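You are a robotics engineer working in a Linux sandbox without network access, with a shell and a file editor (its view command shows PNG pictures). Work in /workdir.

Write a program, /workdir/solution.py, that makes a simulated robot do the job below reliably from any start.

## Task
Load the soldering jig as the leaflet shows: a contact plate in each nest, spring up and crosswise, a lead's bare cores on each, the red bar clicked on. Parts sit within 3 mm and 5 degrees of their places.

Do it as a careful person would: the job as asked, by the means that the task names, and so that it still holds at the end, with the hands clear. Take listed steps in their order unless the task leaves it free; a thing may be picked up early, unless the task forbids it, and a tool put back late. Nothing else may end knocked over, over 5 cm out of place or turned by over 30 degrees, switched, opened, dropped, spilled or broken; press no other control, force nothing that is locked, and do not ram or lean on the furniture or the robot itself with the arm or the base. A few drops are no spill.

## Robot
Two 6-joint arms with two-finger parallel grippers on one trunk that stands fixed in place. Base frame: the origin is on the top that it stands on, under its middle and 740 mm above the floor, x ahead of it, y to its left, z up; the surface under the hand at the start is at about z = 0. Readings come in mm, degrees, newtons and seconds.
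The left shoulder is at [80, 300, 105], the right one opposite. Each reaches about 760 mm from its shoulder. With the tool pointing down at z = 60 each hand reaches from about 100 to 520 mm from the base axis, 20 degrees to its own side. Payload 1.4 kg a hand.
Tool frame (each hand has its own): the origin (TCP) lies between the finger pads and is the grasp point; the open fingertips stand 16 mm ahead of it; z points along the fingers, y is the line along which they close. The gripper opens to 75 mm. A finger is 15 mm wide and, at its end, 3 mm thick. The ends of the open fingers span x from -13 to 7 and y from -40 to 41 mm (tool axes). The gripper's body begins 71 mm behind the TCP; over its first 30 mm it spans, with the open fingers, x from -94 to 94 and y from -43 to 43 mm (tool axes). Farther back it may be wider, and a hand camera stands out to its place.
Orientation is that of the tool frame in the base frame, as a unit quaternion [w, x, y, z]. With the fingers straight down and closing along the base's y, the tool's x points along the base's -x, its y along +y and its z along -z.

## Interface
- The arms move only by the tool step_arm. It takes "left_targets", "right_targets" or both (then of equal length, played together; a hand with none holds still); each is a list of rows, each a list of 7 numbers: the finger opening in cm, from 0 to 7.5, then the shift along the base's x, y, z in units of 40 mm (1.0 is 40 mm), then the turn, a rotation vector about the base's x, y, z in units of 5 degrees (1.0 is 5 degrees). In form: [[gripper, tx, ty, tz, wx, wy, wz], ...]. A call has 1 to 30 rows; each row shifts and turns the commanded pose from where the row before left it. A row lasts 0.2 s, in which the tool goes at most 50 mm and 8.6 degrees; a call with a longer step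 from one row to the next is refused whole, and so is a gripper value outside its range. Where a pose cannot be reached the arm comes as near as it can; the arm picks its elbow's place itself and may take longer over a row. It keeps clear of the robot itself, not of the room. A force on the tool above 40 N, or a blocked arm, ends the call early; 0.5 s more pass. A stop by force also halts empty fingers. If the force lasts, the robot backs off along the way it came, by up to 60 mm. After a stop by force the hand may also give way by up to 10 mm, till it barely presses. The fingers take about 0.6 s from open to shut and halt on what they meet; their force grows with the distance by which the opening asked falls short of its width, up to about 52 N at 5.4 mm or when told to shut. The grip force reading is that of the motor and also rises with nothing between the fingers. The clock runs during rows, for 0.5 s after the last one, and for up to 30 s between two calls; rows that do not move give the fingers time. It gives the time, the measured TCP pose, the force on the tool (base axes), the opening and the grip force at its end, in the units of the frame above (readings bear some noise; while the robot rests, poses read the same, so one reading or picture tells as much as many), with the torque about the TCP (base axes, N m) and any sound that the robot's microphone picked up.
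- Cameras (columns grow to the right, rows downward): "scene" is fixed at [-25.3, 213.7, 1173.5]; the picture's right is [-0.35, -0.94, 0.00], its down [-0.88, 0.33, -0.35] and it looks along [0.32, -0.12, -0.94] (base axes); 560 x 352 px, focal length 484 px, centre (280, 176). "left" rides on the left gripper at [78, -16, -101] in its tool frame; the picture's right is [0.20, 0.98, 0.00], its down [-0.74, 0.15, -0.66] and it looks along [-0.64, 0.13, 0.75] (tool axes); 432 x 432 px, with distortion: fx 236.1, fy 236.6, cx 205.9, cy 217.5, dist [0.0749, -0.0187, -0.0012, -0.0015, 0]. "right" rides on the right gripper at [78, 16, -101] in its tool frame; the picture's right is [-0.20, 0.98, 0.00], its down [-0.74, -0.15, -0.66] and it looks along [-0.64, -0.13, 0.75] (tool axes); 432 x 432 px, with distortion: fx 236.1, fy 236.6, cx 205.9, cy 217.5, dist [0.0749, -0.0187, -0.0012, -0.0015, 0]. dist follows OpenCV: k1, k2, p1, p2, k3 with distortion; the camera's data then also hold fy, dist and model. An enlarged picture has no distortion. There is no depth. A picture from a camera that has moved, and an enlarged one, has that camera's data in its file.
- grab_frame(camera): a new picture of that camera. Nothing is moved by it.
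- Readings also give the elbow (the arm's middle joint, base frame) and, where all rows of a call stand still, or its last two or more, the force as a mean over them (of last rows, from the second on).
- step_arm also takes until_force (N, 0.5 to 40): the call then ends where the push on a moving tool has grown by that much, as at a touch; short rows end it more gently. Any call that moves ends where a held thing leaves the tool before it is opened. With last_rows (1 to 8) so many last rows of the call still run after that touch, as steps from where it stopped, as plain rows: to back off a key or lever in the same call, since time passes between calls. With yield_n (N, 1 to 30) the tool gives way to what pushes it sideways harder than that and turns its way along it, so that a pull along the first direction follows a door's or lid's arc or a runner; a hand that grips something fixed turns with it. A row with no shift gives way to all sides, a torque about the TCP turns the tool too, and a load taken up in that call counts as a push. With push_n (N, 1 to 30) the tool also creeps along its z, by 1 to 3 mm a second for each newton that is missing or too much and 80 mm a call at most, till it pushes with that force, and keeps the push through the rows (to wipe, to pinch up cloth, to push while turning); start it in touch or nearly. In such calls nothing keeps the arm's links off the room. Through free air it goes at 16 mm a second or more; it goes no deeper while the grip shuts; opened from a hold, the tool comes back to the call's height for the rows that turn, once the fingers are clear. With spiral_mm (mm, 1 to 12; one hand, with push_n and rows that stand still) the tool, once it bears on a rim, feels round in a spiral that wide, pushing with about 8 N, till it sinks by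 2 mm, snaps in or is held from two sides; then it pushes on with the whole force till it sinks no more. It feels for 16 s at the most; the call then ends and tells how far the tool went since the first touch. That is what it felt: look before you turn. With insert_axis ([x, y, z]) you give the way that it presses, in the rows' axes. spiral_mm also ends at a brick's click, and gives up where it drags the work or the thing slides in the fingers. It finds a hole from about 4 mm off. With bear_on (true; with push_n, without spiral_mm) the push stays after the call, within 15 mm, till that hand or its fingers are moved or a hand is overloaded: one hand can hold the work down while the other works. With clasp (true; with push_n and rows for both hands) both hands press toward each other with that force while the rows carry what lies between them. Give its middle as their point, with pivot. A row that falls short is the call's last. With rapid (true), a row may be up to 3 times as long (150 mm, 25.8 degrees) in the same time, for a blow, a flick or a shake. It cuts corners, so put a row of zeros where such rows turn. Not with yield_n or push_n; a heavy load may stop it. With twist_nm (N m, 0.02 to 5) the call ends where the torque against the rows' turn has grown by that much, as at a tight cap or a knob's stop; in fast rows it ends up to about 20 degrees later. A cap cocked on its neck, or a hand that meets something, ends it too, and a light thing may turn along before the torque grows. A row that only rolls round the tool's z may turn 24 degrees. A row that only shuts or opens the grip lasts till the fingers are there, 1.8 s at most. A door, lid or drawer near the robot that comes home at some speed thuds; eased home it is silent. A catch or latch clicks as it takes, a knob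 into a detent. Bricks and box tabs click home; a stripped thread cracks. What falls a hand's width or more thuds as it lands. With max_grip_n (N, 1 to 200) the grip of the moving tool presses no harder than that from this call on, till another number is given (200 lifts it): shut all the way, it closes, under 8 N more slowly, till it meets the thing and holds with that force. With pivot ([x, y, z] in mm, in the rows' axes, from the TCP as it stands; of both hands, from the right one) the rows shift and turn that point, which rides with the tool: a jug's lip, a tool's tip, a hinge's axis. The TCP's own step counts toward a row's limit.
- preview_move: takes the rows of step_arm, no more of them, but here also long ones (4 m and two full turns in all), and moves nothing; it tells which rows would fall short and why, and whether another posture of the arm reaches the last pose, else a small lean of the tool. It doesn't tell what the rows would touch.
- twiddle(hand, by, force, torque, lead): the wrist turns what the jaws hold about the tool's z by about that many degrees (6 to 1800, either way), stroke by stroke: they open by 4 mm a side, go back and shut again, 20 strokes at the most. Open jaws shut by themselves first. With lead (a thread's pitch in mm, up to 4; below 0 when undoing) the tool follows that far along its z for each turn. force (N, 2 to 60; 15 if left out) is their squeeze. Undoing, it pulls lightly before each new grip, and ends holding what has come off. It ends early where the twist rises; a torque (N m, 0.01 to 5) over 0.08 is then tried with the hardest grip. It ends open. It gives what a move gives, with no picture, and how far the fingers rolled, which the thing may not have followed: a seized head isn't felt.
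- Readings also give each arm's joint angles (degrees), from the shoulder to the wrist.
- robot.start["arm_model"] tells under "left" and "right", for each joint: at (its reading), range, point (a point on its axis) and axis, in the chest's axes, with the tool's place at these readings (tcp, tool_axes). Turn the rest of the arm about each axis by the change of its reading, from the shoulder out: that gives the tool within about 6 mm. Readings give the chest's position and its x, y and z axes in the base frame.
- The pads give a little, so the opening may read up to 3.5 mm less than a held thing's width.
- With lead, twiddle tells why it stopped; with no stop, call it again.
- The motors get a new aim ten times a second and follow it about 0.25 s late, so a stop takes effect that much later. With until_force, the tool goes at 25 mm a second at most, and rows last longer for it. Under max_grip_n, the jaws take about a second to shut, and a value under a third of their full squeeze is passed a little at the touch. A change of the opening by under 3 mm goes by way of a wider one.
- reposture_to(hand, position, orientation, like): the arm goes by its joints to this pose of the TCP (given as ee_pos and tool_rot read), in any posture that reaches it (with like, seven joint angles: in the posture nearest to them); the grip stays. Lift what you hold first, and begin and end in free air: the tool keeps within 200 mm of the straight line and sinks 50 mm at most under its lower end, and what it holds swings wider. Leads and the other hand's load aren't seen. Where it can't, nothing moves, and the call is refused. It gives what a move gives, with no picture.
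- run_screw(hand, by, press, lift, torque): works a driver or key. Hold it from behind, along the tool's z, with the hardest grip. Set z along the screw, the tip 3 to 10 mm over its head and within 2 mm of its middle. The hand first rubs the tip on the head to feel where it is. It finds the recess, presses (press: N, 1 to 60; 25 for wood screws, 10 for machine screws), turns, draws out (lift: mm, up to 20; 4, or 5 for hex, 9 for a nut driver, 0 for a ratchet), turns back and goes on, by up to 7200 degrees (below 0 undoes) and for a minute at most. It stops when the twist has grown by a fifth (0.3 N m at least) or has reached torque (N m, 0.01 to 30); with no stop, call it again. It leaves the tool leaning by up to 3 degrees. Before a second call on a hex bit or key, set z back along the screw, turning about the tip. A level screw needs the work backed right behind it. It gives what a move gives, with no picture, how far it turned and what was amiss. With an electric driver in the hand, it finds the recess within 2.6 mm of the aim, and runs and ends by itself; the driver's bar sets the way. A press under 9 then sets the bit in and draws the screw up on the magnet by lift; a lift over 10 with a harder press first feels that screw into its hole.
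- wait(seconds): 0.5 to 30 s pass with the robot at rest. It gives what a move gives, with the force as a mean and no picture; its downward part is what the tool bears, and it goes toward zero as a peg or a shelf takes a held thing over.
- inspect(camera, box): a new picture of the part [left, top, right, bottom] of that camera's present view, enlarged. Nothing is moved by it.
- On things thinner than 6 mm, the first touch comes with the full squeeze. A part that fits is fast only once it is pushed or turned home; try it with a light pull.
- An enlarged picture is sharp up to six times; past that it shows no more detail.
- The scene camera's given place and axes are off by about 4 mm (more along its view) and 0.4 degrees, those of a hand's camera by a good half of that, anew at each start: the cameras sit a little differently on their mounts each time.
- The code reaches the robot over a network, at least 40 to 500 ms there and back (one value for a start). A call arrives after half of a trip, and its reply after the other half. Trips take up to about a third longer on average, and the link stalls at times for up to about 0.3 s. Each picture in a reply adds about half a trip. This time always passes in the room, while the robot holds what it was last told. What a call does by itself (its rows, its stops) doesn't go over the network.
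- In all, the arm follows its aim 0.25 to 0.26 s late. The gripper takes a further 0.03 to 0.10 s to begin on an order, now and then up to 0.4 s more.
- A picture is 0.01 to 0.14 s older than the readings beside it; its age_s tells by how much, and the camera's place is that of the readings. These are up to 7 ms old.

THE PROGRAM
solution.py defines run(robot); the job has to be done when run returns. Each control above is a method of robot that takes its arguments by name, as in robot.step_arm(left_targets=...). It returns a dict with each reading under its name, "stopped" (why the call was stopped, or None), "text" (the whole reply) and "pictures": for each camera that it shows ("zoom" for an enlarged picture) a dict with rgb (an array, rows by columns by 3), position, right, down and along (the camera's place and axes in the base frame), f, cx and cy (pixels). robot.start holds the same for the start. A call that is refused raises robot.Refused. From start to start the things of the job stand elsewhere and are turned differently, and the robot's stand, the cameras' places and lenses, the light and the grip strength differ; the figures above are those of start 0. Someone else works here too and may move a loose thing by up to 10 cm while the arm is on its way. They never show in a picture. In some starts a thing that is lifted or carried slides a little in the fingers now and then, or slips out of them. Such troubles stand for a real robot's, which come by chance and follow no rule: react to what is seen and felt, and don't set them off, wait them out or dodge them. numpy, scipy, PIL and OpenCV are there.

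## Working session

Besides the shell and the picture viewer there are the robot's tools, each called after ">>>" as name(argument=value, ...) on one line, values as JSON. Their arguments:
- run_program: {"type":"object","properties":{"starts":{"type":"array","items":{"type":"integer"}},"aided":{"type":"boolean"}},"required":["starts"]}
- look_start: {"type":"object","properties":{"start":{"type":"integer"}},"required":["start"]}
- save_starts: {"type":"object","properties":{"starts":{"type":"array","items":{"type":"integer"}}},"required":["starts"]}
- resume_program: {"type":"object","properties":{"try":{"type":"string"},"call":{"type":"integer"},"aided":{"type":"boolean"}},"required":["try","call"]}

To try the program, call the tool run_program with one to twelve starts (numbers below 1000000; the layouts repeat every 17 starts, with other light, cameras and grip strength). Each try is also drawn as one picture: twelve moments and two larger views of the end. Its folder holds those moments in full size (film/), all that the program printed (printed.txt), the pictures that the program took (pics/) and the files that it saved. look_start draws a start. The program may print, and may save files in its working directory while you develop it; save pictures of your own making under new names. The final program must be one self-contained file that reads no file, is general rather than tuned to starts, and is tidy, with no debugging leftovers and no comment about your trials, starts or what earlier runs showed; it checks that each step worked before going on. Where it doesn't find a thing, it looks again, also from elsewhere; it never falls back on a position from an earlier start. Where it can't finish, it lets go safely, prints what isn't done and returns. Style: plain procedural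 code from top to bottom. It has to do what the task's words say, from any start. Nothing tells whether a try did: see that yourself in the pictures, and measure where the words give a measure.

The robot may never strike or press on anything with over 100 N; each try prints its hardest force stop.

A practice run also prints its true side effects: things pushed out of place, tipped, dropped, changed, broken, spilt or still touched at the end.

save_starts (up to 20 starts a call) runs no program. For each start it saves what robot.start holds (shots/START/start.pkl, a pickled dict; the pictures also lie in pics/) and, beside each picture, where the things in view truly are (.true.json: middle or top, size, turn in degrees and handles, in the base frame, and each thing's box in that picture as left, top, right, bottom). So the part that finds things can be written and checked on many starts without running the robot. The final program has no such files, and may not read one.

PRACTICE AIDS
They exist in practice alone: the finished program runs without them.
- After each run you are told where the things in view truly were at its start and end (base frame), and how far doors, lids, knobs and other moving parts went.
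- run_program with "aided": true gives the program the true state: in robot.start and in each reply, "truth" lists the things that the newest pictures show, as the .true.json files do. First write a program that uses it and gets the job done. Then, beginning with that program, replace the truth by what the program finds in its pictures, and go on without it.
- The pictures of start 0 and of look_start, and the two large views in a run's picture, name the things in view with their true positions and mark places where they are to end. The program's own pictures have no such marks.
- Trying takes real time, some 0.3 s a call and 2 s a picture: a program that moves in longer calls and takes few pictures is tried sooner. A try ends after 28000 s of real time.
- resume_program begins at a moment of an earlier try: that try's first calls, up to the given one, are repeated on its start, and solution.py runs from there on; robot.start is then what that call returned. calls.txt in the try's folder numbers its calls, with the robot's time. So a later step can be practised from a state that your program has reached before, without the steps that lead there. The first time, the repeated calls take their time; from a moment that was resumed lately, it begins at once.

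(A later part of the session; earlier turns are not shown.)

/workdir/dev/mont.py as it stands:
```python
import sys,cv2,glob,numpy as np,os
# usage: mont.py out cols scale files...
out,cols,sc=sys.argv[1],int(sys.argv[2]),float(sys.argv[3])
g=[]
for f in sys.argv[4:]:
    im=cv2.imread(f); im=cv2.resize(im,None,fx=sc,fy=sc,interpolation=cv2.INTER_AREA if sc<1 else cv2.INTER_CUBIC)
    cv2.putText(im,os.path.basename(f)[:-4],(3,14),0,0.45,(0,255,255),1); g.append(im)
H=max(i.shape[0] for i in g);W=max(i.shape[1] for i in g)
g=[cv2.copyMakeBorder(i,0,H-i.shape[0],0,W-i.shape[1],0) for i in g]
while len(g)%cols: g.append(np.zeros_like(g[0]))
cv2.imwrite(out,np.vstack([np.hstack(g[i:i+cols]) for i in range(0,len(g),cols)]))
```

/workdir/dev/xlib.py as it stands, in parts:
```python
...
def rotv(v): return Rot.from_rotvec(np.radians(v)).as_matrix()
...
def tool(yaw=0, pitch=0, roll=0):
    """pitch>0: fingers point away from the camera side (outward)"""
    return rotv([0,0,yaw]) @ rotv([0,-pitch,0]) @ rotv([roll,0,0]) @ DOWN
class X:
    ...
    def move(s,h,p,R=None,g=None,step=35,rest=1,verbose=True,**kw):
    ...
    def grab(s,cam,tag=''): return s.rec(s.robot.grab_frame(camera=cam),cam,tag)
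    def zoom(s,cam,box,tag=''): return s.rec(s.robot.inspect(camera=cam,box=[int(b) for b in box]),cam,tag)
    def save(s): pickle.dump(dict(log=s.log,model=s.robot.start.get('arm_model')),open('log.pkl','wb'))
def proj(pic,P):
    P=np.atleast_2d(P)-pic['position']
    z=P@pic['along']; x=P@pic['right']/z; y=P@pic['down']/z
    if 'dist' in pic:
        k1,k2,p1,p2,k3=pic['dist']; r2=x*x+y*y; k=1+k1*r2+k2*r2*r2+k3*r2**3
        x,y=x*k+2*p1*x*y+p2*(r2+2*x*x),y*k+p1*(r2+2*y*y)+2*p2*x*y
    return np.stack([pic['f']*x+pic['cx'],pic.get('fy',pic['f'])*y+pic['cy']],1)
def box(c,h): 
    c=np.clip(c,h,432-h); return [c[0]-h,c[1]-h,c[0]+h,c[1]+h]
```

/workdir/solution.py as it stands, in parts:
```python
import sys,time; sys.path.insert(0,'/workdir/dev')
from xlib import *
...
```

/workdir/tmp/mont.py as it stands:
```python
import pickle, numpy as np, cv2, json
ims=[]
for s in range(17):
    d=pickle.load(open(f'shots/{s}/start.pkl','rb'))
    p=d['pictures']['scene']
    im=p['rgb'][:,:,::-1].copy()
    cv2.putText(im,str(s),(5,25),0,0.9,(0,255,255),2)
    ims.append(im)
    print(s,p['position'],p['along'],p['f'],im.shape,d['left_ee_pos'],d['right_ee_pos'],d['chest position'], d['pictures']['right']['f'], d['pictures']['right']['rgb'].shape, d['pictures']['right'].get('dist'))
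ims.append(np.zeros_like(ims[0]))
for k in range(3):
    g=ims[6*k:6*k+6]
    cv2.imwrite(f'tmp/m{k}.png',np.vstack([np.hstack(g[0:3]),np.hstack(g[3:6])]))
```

View /workdir/tmp/a.png

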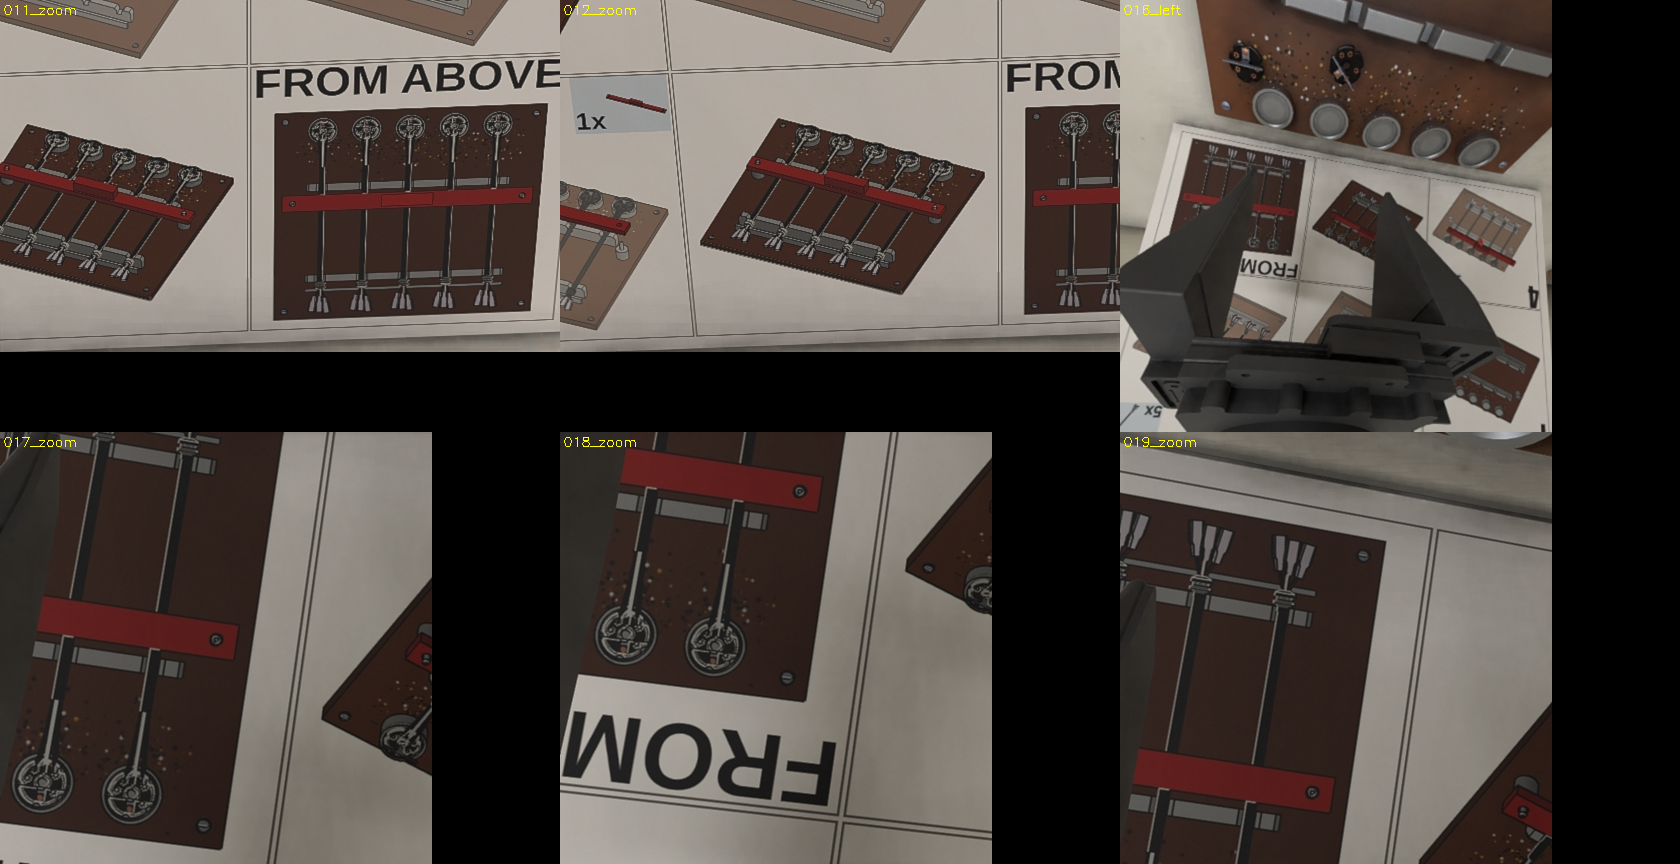

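```bash
cd /workdir; cat > tmp/ortho.py <<'E'
import sys; sys.path.insert(0,'/workdir/dev')
from xlib import *
L=pickle.load(open('runs/006_start5/log.pkl','rb'))['log']
s=4; X0,X1,Y0,Y1=200,550,80,430
xs=X1-np.arange((X1-X0)*s)/s; ys=Y1-np.arange((Y1-Y0)*s)/s
XX,YY=np.meshgrid(xs,ys,indexing='ij'); P=np.stack([XX,YY,XX*0+12],-1).reshape(-1,3)
out=np.zeros(XX.shape+(3,),np.uint8)
for e in L[:9]:
    p=e['pic']; uv=proj(p,P).reshape(XX.shape+(2,)).astype(np.float32)-0.5
    im=cv2.remap(p['rgb'],uv[...,0],uv[...,1],cv2.INTER_CUBIC)
    m=(uv[...,0]>1)&(uv[...,0]<558)&(uv[...,1]>1)&(uv[...,1]<350)
    out[m]=im[m]
out=np.clip(out*1.5,0,255).astype(np.uint8)[:,:,::-1].copy()
for x in range(X0,X1,50): cv2.putText(out,str(x),(0,(X1-x)*s),0,0.5,(0,255,255)); cv2.line(out,(0,(X1-x)*s),(40,(X1-x)*s),(0,255,255))
for y in range(100,Y1,50): cv2.putText(out,str(y),((Y1-y)*s,15),0,0.5,(0,255,255)); cv2.line(out,((Y1-y)*s,0),((Y1-y)*s,40),(0,255,255))
cv2.imwrite('tmp/a.png',out)
E
python3 tmp/ortho.py
```

```text
(no output)
```

View /workdir/tmp/a.png

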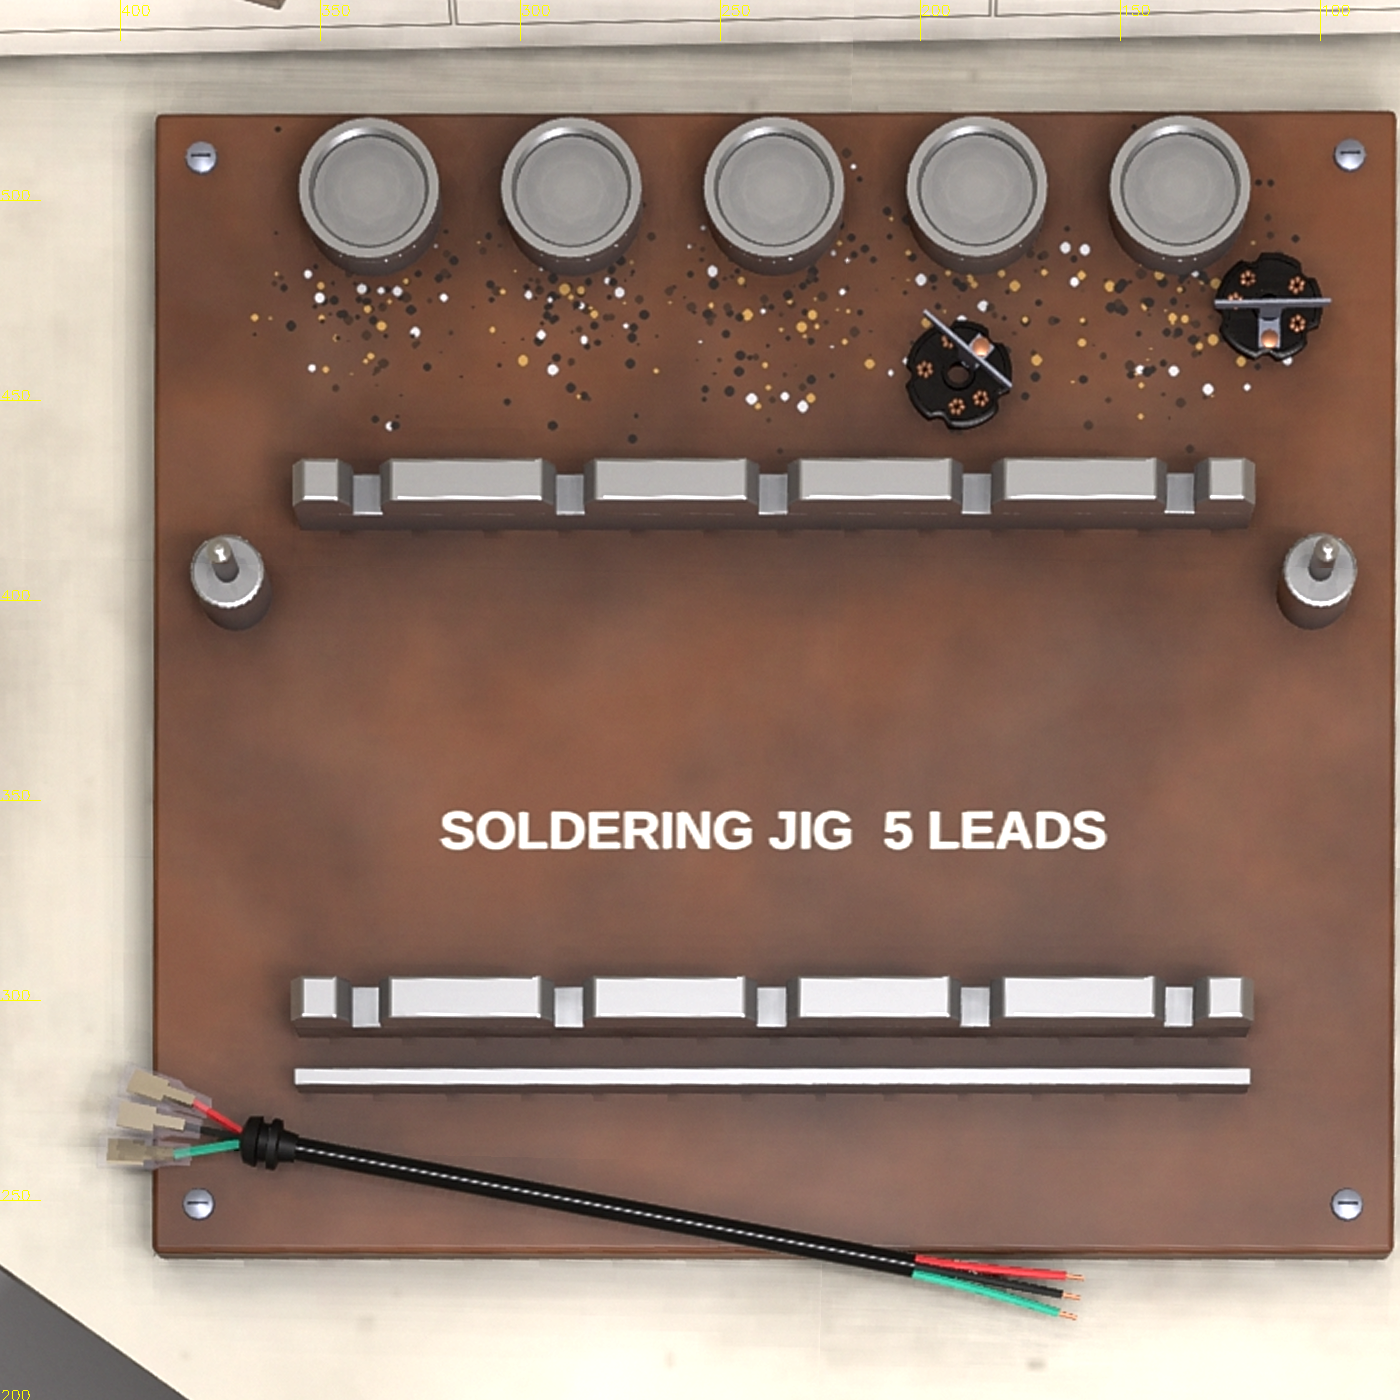

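```bash
cd /workdir; cat > solution.py <<'E'
import sys,time; sys.path.insert(0,'/workdir/dev')
from xlib import *
def run(robot):
    x=X(robot); t0=time.time()
    x.move('left',[250,400,130],tool(0))
    J=np.array([379,236,0.])
    T={'nest':[118,0,24],'nest2':[118,-100,24],'comb':[40,0,28],'rear':[-85,0,25],'postL':[15,135,35],'postR':[15,-135,35],'p1':[14,-36,18],'p2':[-24,34,18]}
    for p,yaw,pitch,ts in (([300,236,130],0,0,['rear']),([330,236,70],0,20,['rear','p2','p1']),([400,236,100],0,0,['comb','p1','postL','postR']),([480,236,80],0,0,['nest','nest2','comb']),([470,236,60],0,25,['nest','nest2']),
          ([460,200,70],-90,0,['nest','comb']),([400,150,70],-90,0,['postR','p1']),([400,140,60],-90,25,['postR']),([300,220,70],-90,0,['rear']),([380,230,130],-60,0,[]),
          ([300,250,70],90,0,['rear']),([380,260,70],90,0,['p1','p2']),([400,340,70],90,0,['postL']),([460,260,70],80,0,['nest','comb']),([380,230,130],50,0,[])):
        x.move('left',p,tool(yaw,pitch),rest=2); pic=x.grab('left')
        for t in ts:
            x.zoom('left',box(proj(pic,J+T[t])[0],60 if t[0]!='p' or t[1]=='o' else 45),t)
    for p,yaw,pitch in (([400,480,80],0,0),([400,480,80],90,0),([330,480,70],0,30)):
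        x.move('left',p,tool(yaw,pitch),rest=2); pic=x.grab('left','rack')
    x.save(); print('real',time.time()-t0)
E
```

```text
(no output)
```

>>> run_program(starts=[3])

```text
start 3: the program ran to its end; ended at 61 s after 62 calls; force stops 0; side effects: none; picture: runs/007_start3/film.png
truly, at the start (base frame, mm): riveted contact plate middle [487.0, 53.0, 7.0], turned -161.0 degrees; stripped lead middle [341.0, 627.0, 21.0], turned -90.0 degrees; riveted contact plate middle [424.0, -40.0, 7.0], turned -34.0 degrees; stripped lead middle [341.0, 701.0, 5.0], turned 92.0 degrees; riveted contact plate middle [280.0, -87.0, 7.0], turned 145.0 degrees; stripped lead middle [341.0, 533.0, 21.0], turned -90.0 degrees; riveted contact plate middle [393.0, 200.0, 19.0], turned -17.0 degrees; stripped lead middle [341.0, 486.0, 21.0], turned -90.0 degrees; riveted contact plate middle [355.0, 270.0, 19.0], turned -139.0 degrees; stripped lead middle [340.0, 439.0, 21.0], turned -90.0 degrees; clamp bar middle [278.0, -197.0, 14.0], turned 21.0 degrees; lead rack middle [340.0, 533.0, 11.0], turned -90.0 degrees; shut rosin tin middle [630.0, -260.0, 11.0], turned -65.0 degrees; plate board middle [388.0, -27.0, 9.0], turned -93.0 degrees; plate board middle [320.0, -15.0, 9.0], turned -90.0 degrees; half-used wire spool middle [660.0, -150.0, 14.0], turned 110.0 degrees
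truly, at the end (base frame, mm): riveted contact plate middle [487.0, 53.0, 7.0], turned -161.0 degrees; stripped lead middle [341.0, 627.0, 21.0], turned -90.0 degrees; riveted contact plate middle [424.0, -40.0, 7.0], turned -34.0 degrees; stripped lead middle [341.0, 701.0, 5.0], turned 92.0 degrees; riveted contact plate middle [280.0, -87.0, 7.0], turned 145.0 degrees; stripped lead middle [341.0, 533.0, 21.0], turned -90.0 degrees; riveted contact plate middle [393.0, 200.0, 19.0], turned -17.0 degrees; stripped lead middle [341.0, 486.0, 21.0], turned -90.0 degrees; riveted contact plate middle [355.0, 270.0, 19.0], turned -139.0 degrees; stripped lead middle [340.0, 439.0, 21.0], turned -90.0 degrees; clamp bar middle [278.0, -197.0, 14.0], turned 21.0 degrees; lead rack middle [340.0, 533.0, 11.0], turned -90.0 degrees; shut rosin tin middle [630.0, -260.0, 11.0], turned -65.0 degrees; plate board middle [388.0, -27.0, 9.0], turned -93.0 degrees; plate board middle [320.0, -15.0, 9.0], turned -90.0 degrees; half-used wire spool middle [660.0, -150.0, 14.0], turned 110.0 degrees
1] [-0.46  0.23  0.11] q [12.5, 4.1, 0.0, 99.3, 76.7, 89.4, 12.6] F [-1.5, 0.8, -0.7] w 74.8
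t 6.6 left [330. 236.  70.] err [ 1.3 -0.4 -1.9] [-0.02  0.66  0.11] q [14.1, -5.2, 0.0, 122.3, 44.0, 94.7, 13.4] F [2.5, 0.1, 0.7] w 74.8
t 9.9 left [400. 236. 100.] err [-1.3 -1.6  3.6] [ 0.46 -0.57 -0.34] q [10.0, 25.6, 0.0, 77.9, 76.0, 90.6, 9.7] F [-3.9, 0.6, -0.9] w 74.8
t 13.9 left [480. 236.  80.] err [ 0.7 -0.7  3.2] [ 0.11 -0.57 -0.23] q [8.0, 48.9, 0.0, 44.5, 86.0, 90.2, 7.8] F [-4.7, -0.2, -1.6] w 74.8
t 17.4 left [470. 236.  60.] err [ 1.2  1.6 -3.5] [ 0.02  0.99 -0.11] q [9.2, 20.8, 0.0, 96.2, 39.3, 93.7, 8.4] F [2.2, -0.3, 1.0] w 74.8
t 22.0 left [460. 200.  70.] err [0.1 0.4 1.3] [-0.49 -0.32  0.4 ] q [19.5, 35.0, 0.0, 70.8, 73.7, 89.6, -70.1] F [-2.4, 2.1, -0.9] w 74.8
t 24.9 left [400. 150.  70.] err [ 1.9  0.7 -2.4] [-0.24  0.89 -0.16] q [29.3, 28.3, 0.0, 82.1, 70.3, 89.4, -60.9] F [2.3, -0.9, 0.4] w 74.8
t 28.0 left [400. 140.  60.] err [ 1.  -0.3 -3.5] [ 0.84  0.65 -0.06] q [21.1, 20.0, 0.0, 96.1, 55.4, 67.2, -67.2] F [1.3, -0.6, 0.1] w 74.8
t 30.8 left [300. 220.  70.] err [ 3.8 -3.3 -2.3] [-0.41  0.08  0.16] q [27.3, 2.1, 0.0, 115.6, 62.2, 89.6, -62.5] F [2.1, -0.3, 0.1] w 74.8
t 33.5 left [380. 230. 130.] err [-2.  -3.  -0.7] [-0.24 -0.65 -1.02] q [18.2, 18.3, 0.0, 82.3, 78.8, 90.0, -42.9] F [-1.8, 1.7, -0.6] w 74.8
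t 38.9 left [300. 250.  70.] err [-0.1  0.2 -0.8] [ 0.    0.16 -0.73] q [1.4, -5.2, 0.0, 122.3, 63.1, 90.0, 90.7] F [1.1, -0.1, 0.3] w 74.8
t 41.3 left [380. 260.  70.] err [0.1 0.1 0.3] [ 0.08 -0.24 -0.16] q [-0.7, 11.4, 0.0, 104.5, 63.7, 90.1, 89.1] F [-3.5, -0.5, -1.3] w 74.8
t 44.2 left [400. 340.  70.] err [ 0.5  1.  -1.1] [ 0.41 -0.24 -0.16] q [-13.9, 18.0, 0.0, 96.4, 65.2, 90.3, 76.0] F [-2.2, -1.1, 0.4] w 74.8
t 46.8 left [460. 260.  70.] err [1.2 2.7 0.5] [ 0.03 -0.57  0.02] q [-0.8, 30.8, 0.0, 77.7, 71.0, 90.0, 79.3] F [-0.6, 0.4, 0.0] w 74.8
t 49.9 left [380. 230. 130.] err [ 4.2  2.1 -3.9] [-0.1  -0.05  0.67] q [5.4, 18.0, 0.0, 83.5, 78.5, 89.9, 56.2] F [2.5, 0.0, 1.3] w 74.8
t 53.0 left [400. 480.  80.] err [-0.7 -1.   0.8] [ 0.46 -0.46 -0.11] q [-24.9, 34.2, 0.0, 70.0, 75.2, 90.2, -25.1] F [-2.1, -1.2, -1.2] w 74.8
t 56.9 left [400. 480.  80.] err [ 1.7 -1.7 -4.8] [-0.49  0.97 -0.65] q [-33.0, 32.2, 0.0, 74.6, 74.2, 90.1, 56.3] F [2.2, 1.5, -0.5] w 74.8
t 60.8 left [330. 480.  70.] err [ 2.3 -1.  -2.2] [-0.17  0.57  0.19] q [-38.1, -0.6, 0.0, 119.7, 36.9, 72.4, -34.0] F [1.6, 0.0, 0.5] w 74.8
real 90.98961758613586
```

```bash
cd /workdir; d=$(ls -d runs/*start3 | tail -1); echo $d; python3 dev/mont.py tmp/a.png 7 0.6 $(ls $d/pics/*.png | tail -n +4)
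```

```text
runs/007_start3
```

View /workdir/tmp/a.png

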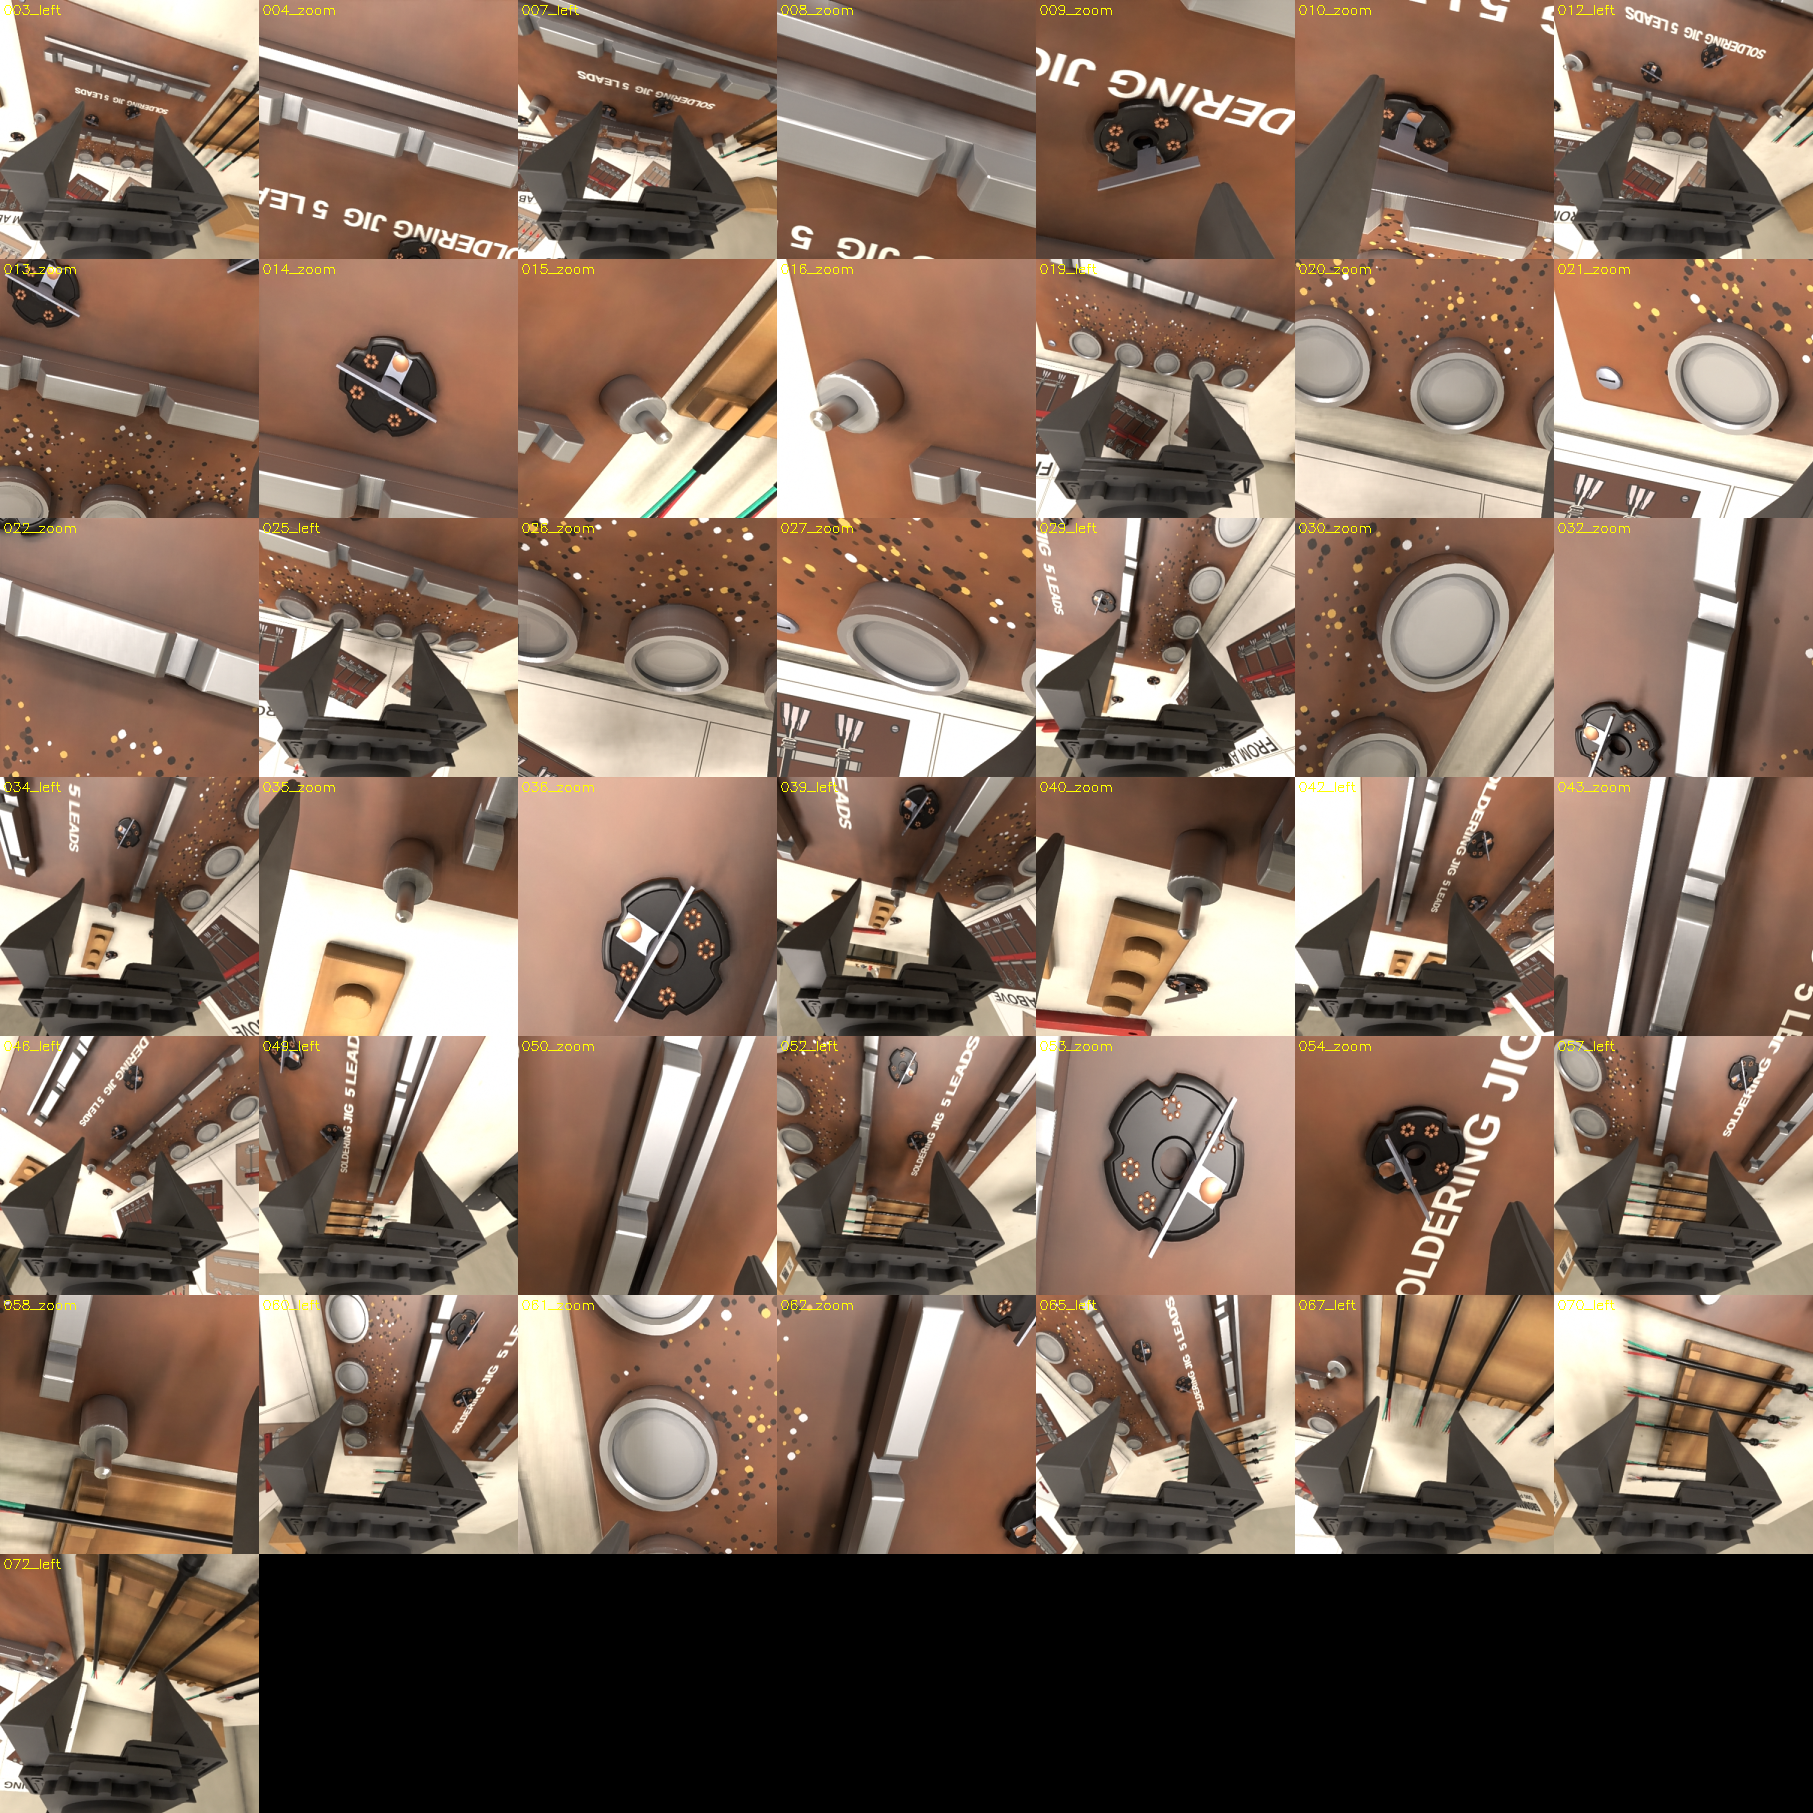

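```bash
cd /workdir; cat > dev/geo.py <<'E'
import sys; sys.path.insert(0,'/workdir/dev')
from xlib import *
from scipy.optimize import least_squares
from scipy.ndimage import map_coordinates
PAR=dict(bx=142.5,by=155,nx=119,nr=17.2,nz=24.5,nr2=15,nr3=13.8,nz3=23,nzf=21,c1=44,c2=-83,ct=4.6,cz=32,cy=117,tw=6.5,sz=22,sw=3.5,rx=-100,rt=2,rz=20,ry=118,px=20,py=135,pr=9,pz=30,tipz=50)
def seg(a,b,n):
    a,b=np.array(a,float),np.array(b,float); t=(np.arange(n)+.5)/n
    return np.c_[a+(b-a)*t[:,None],np.tile((b-a)/np.linalg.norm(b-a),(n,1))]
def circ(c,r,n):
    a=np.arange(n)*2*np.pi/n
    return np.c_[c[0]+r*np.cos(a),c[1]+r*np.sin(a),a*0+c[2],-np.sin(a),np.cos(a),a*0]
def rect(x0,x1,y0,y1,z,nx,ny):
    return np.vstack([seg([x0,y0,z],[x1,y0,z],nx),seg([x1,y0,z],[x1,y1,z],ny),seg([x1,y1,z],[x0,y1,z],nx),seg([x0,y1,z],[x0,y0,z],ny)])
def model(p):
    E=[rect(-p['bx'],p['bx'],-p['by'],p['by'],12,40,40)]
    for y in range(-100,101,50):
        E+=[circ([p['nx'],y,p['nz']],p['nr'],24),circ([p['nx'],y,p['nz']],p['nr2'],16)]
    for cx in (p['c1'],p['c2']):
        ys=[-p['cy']]+[y+s*p['tw'] for y in range(-100,101,50) for s in(-1,1)]+[p['cy']]
        for a,b in zip(ys[::2],ys[1::2]): E.append(rect(cx-p['ct'],cx+p['ct'],a,b,p['cz'],2,8 if b-a>20 else 2))
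        for y in range(-100,101,50): E.append(rect(cx-5,cx+5,y-p['sw'],y+p['sw'],p['sz'],2,2))
    E.append(rect(p['rx']-p['rt'],p['rx']+p['rt'],-p['ry'],p['ry'],p['rz'],1,30))
    for s in(-1,1): E.append(circ([p['px'],s*p['py'],p['pz']],p['pr'],16))
    return np.vstack(E)
def campose(pic): return np.array(pic['position'],float),Rot.from_matrix(np.array([pic['right'],pic['down'],pic['along']]).T).as_matrix()
def withpose(pic,pos,R):
    q=dict(pic); q['position']=pos; q['right'],q['down'],q['along']=R.T; return q
def pr(pic,P): return proj(pic,P)-0.5
def overlay(pic,M,sc=1,col=(0,255,0)):
    im=cv2.resize(pic['rgb'][:,:,::-1],None,fx=sc,fy=sc,interpolation=cv2.INTER_CUBIC)
    ok=(M[:,:3]-pic['position'])@pic['along']>20
    for u,v in proj(pic,M[ok,:3])*sc-0.5:
        if abs(u)<3000 and abs(v)<3000: cv2.circle(im,(int(round(u*8)),int(round(v*8))),8,col,-1,cv2.LINE_AA,3)
    return im
def grid(g,cols):
    H=max(i.shape[0] for i in g);W=max(i.shape[1] for i in g)
    g=[cv2.copyMakeBorder(i,0,H-i.shape[0],0,W-i.shape[1],0) for i in g]
    while len(g)%cols: g.append(np.zeros_like(g[0]))
    return np.vstack([np.hstack(g[i:i+cols]) for i in range(0,len(g),cols)])
def loadpic(f):
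    p={k:(np.array(v) if isinstance(v,list) else v) for k,v in json.load(open(f+'.json')).items()}
    p['rgb']=cv2.imread(f+'.png')[:,:,::-1].copy(); return p
E
cat > tmp/t.py <<'E'
import sys; sys.path.insert(0,'/workdir/dev')
from geo import *
L=pickle.load(open('runs/007_start3/log.pkl','rb'))['log']
M=model(PAR); M[:,:3]+=[380,236,0]
g=[overlay(e['pic'],M) for e in L if e['tag']==''][:12:2]
g+=[overlay(loadpic('runs/003_start3/pics/00%d_zoom'%i),M) for i in (7,8)]
cv2.imwrite('tmp/a.png',grid(g,3))
E
python3 tmp/t.py
```

```text
(no output)
```

View /workdir/tmp/a.png

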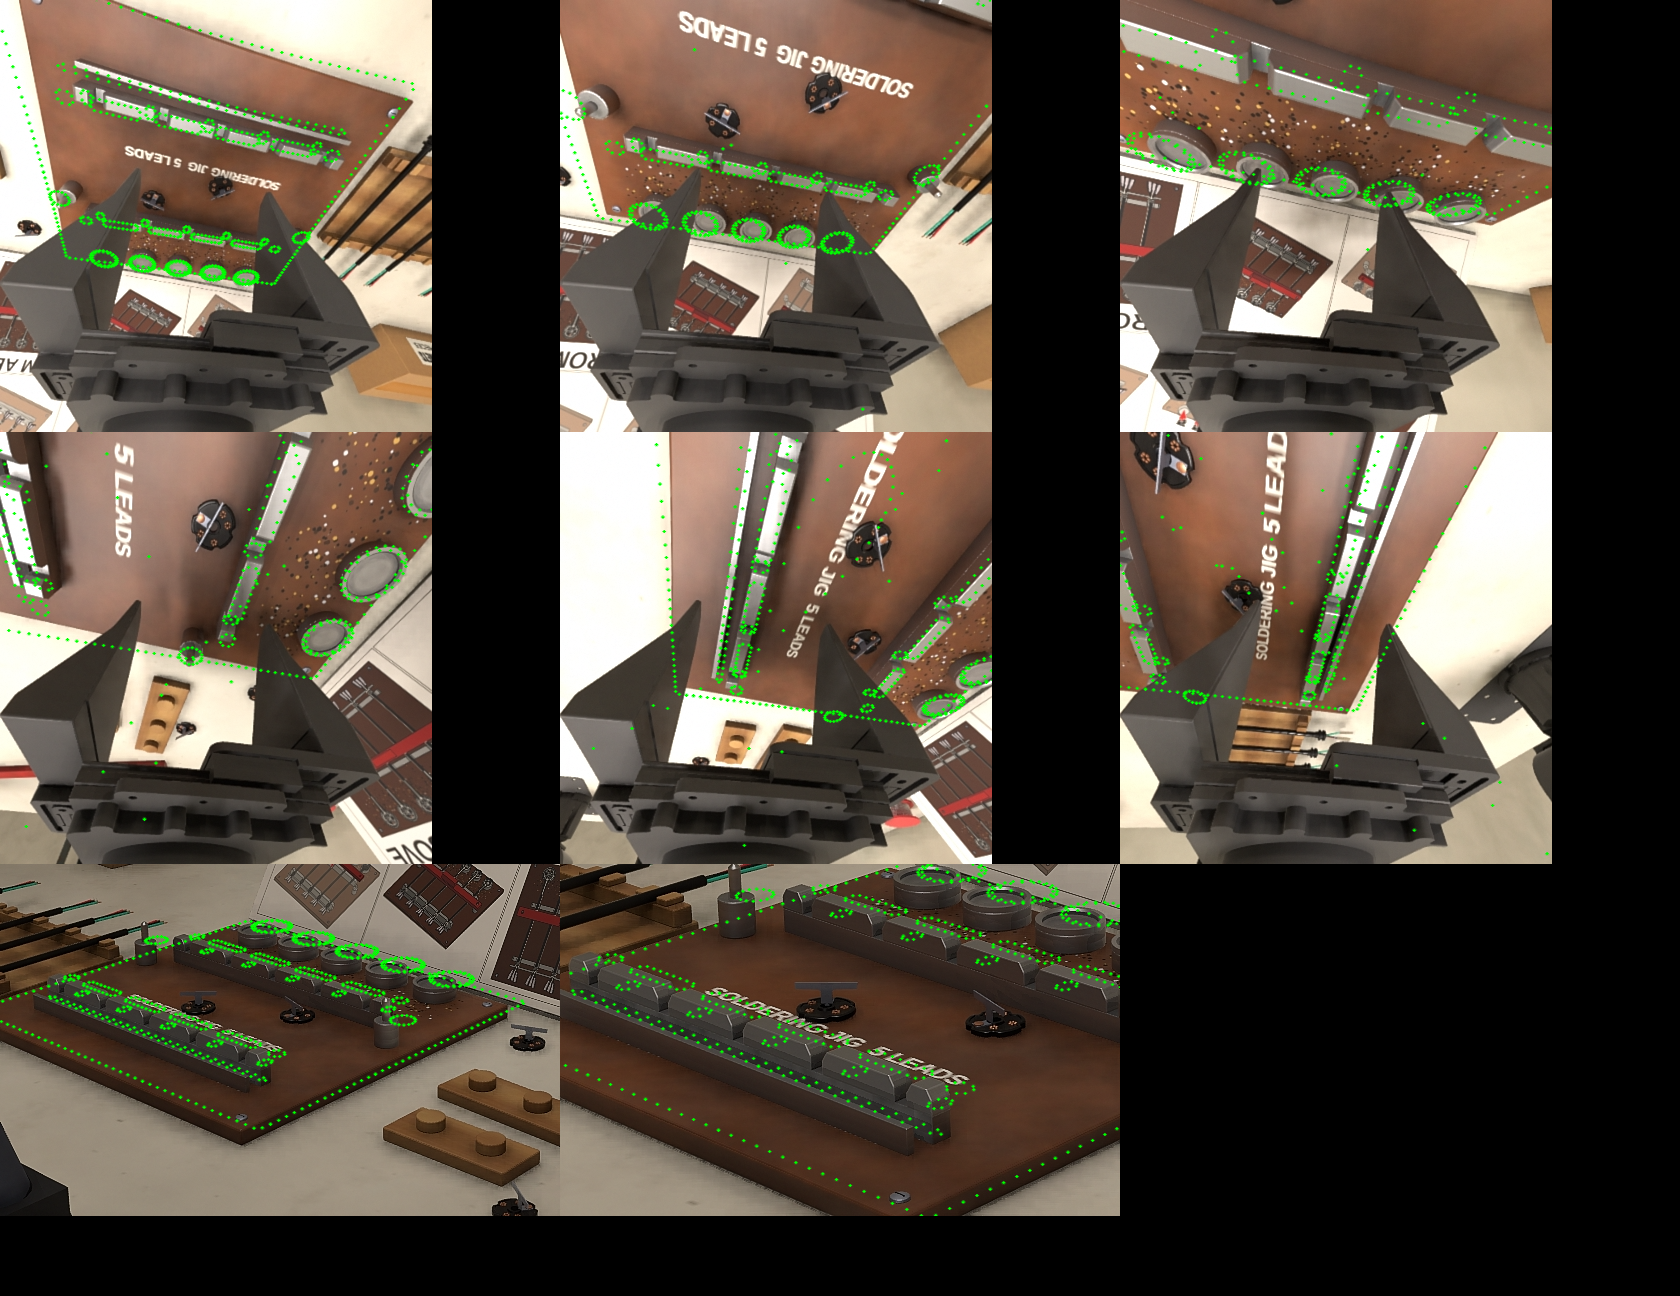

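```bash
cd /workdir; cat >> dev/geo.py <<'E'
def model2(p):
    """samples: xyz, tangent, polarity (+1: bright side is to the left of the tangent seen from above)"""
    E=[]
    def add(a,pol): E.append(np.c_[a,np.full(len(a),pol)])
    add(rect(-p['bx'],p['bx'],-p['by'],p['by'],12,40,40),-1)
    for y in range(-100,101,50): add(circ([p['nx'],y,p['nz']],p['nr'],24),1)
    for cx in (p['c1'],p['c2']):
        ys=[-p['cy']]+[y+s*p['tw'] for y in range(-100,101,50) for s in(-1,1)]+[p['cy']]
        for a,b in zip(ys[::2],ys[1::2]): add(rect(cx-p['ct'],cx+p['ct'],a,b,p['cz'],3,8 if b-a>20 else 2),1)
    add(rect(p['rx']-p['rt'],p['rx']+p['rt'],-p['ry'],p['ry'],p['rz'],2,30),1)
    for s in(-1,1): add(circ([p['px'],s*p['py'],p['pz']],p['pr'],16),1)
    return np.vstack(E)
def moved(pic,d):
    pos,R=campose(pic); piv=pos+R[:,2]*(130 if pic['rgb'].shape[1]==432 else 1100); D=rotv(d[3:])
    return withpose(pic,piv+D@(pos-piv)+d[:3],D@R)
def geom(pic,M):
    uv=pr(pic,M[:,:3]); t=pr(pic,M[:,:3]+M[:,3:6]*.1)-uv; t/=np.linalg.norm(t,axis=1)[:,None]
    n=np.c_[t[:,1],-t[:,0]]*M[:,6:7]
    d=M[:,:3]-pic['position']; z=d@pic['along']; H,W=pic['rgb'].shape[:2]
    ok=(z>0.5*np.linalg.norm(d,axis=1))&(uv[:,0]>3)&(uv[:,0]<W-4)&(uv[:,1]>3)&(uv[:,1]<H-4)
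    return uv,n,ok
def jac(pic,M,uv,n): return np.stack([((pr(moved(pic,e*.01),M[:,:3])-uv)*n).sum(1)/.01 for e in np.eye(6)],1)
def chan(pic,s): return cv2.GaussianBlur(np.log(pic['rgb'][:,:,2].astype(np.float32)+12),(0,0),s)
def prof(im,uv,n,R):
    k=np.arange(-R-.5,R+1); q=uv[:,None]+n[:,None]*k[None,:,None]
    return np.diff(cv2.remap(im,q[...,0].astype(np.float32),q[...,1].astype(np.float32),cv2.INTER_LINEAR,borderMode=cv2.BORDER_REPLICATE),axis=1)
rng=np.random.default_rng(0)
def coarse(pic,M,sig,R=40):
    from scipy.ndimage import gaussian_filter1d
    uv,n,ok=geom(pic,M); M,uv,n=M[ok],uv[ok],n[ok]; J=jac(pic,M,uv,n)
    g=np.clip(prof(chan(pic,1),uv,n,R),0,.12)
    mu=np.zeros(6); C=np.diag(sig**2.)
    for s in (4,4,3,3,2,2,1.5,1,1):
        f=gaussian_filter1d(g,s,axis=1); f[:,0]=f[:,-1]=0
        D=rng.multivariate_normal(mu,C,1500)
        sc=f[np.arange(len(f)),np.clip(np.rint(D@J.T).astype(int)+R,0,2*R)].sum(1)
        el=D[np.argsort(-sc)[:40]]; mu=el.mean(0); C=np.cov(el.T)*1.3
    return moved(pic,mu)
def peaks(pic,M,R,thr=.02,s=.8):
    uv,n,ok=geom(pic,M); g=prof(chan(pic,s),np.where(ok[:,None],uv,0),n,R+1)
    i=g[:,1:-1].argmax(1)+1; r=np.arange(len(g)); a,b,c=g[r,i-1],g[r,i],g[r,i+1]
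    ok&=(b>thr)&(b>a)&(b>c); off=i-R-1+.5*(a-c)/np.minimum(a-2*b+c,-1e-6)
    return uv,n,ok,off
def fine(pic,M,Rs=(4,3,2,2)):
    for R in Rs:
        uv,n,ok,off=peaks(pic,M,R); J=jac(pic,M[ok],uv[ok],n[ok]); o=off[ok]; d=np.zeros(6)
        for _ in range(6):
            w=1/(1+((o-J@d)/(R/4))**2); d=np.linalg.solve(J.T@(J*w[:,None])+np.eye(6)*.02,J.T@(w*o))
        pic=moved(pic,d)
    return pic,ok.sum(),np.median(abs(o-J@d))
E
cat > tmp/t.py <<'E'
import sys; sys.path.insert(0,'/workdir/dev')
from geo import *
L=pickle.load(open('runs/007_start3/log.pkl','rb'))['log']
J0=np.array([380,236,0.])
groups=[]
for e in L:
    if e['tag']=='rack': break
    p=dict(e['pic']); p['position']=p['position']-J0
    if e['tag']=='': groups.append([])
    groups[-1].append(p)
L5=pickle.load(open('runs/006_start5/log.pkl','rb'))['log']
groups.append([dict(e['pic'],position=e['pic']['position']-[379.1,236.1,0]) for e in L5[1:9]])
par=dict(PAR); keys=['bx','by','nx','nr','nz','c1','c2','ct','cz','cy','tw','rx','rt','rz','ry','px','py','pr','pz']
M=model2(par)
for g in groups[:-1]:
    p=coarse(coarse(g[0],M,np.array([5,5,5,2,2,2])),M,np.array([2,2,2,1,1,1]),20); p,n,m=fine(p,M)
    g[:]=[withpose(q,*campose(p)) for q in g]
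for it in range(14):
    M=model2(par); A=[];b=[]
    dM=[(model2({**par,k:par[k]+.01})[:,:3]) for k in keys]
    for gi,g in enumerate(groups):
        for p in g:
            zoom='dist' not in p; R=(12 if it<4 else 6 if it<8 else 3) if zoom else (4 if it<4 else 2)
            uv,n,ok,off=peaks(p,M,R,s=1.2 if zoom else .8)
            a=np.zeros((ok.sum(),len(keys)+6*len(groups)))
            if not ok.sum(): continue
            for k,d in enumerate(dM): a[:,k]=((pr(p,d[ok])-uv[ok])*n[ok]).sum(1)/.01
            a[:,len(keys)+6*gi:][:,:6]=jac(p,M[ok],uv[ok],n[ok]); w=.6 if zoom else 1
            A.append(a*w); b.append(off[ok]*w)
    A=np.vstack(A); b=np.concatenate(b); d=np.zeros(A.shape[1])
    for _ in range(8):
        w=1/(1+((b-A@d)/(1.5 if it<5 else .5))**2); d=np.linalg.solve(A.T@(A*w[:,None])+np.eye(len(d))*.05,A.T@(w*b))
    for k,x in zip(keys,d): par[k]+=x
    for gi,g in enumerate(groups): g[:]=[moved(q,d[len(keys)+6*gi:][:6]) for q in g]
    print(it,len(b),np.median(abs(b-A@d)).round(3))
print({k:round(float(par[k]),2) for k in keys})
pickle.dump((par,groups),open('tmp/ba.pkl','wb'))
M=model2(par)
cv2.imwrite('tmp/a.png',grid([overlay(p,M) for g in groups[:-1] for p in g][:36:3],4))
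E
python3 tmp/t.py
```

```text
0 6148 0.229
1 6193 0.217
2 6203 0.202
3 6234 0.204
4 6101 0.194
5 6100 0.172
6 6099 0.169
7 6099 0.168
8 6072 0.166
9 6067 0.166
10 6069 0.166
11 6069 0.167
12 6068 0.166
13 6070 0.167
{'bx': 142.54, 'by': 154.95, 'nx': 118.27, 'nr': 17.27, 'nz': 26.11, 'c1': 42.73, 'c2': -83.78, 'ct': 5.01, 'cz': 36.34, 'cy': 115.03, 'tw': 6.5, 'rx': -100.84, 'rt': 1.95, 'rz': 25.33, 'ry': 118.04, 'px': 21.8, 'py': 134.18, 'pr': 8.95, 'pz': 31.74}
```

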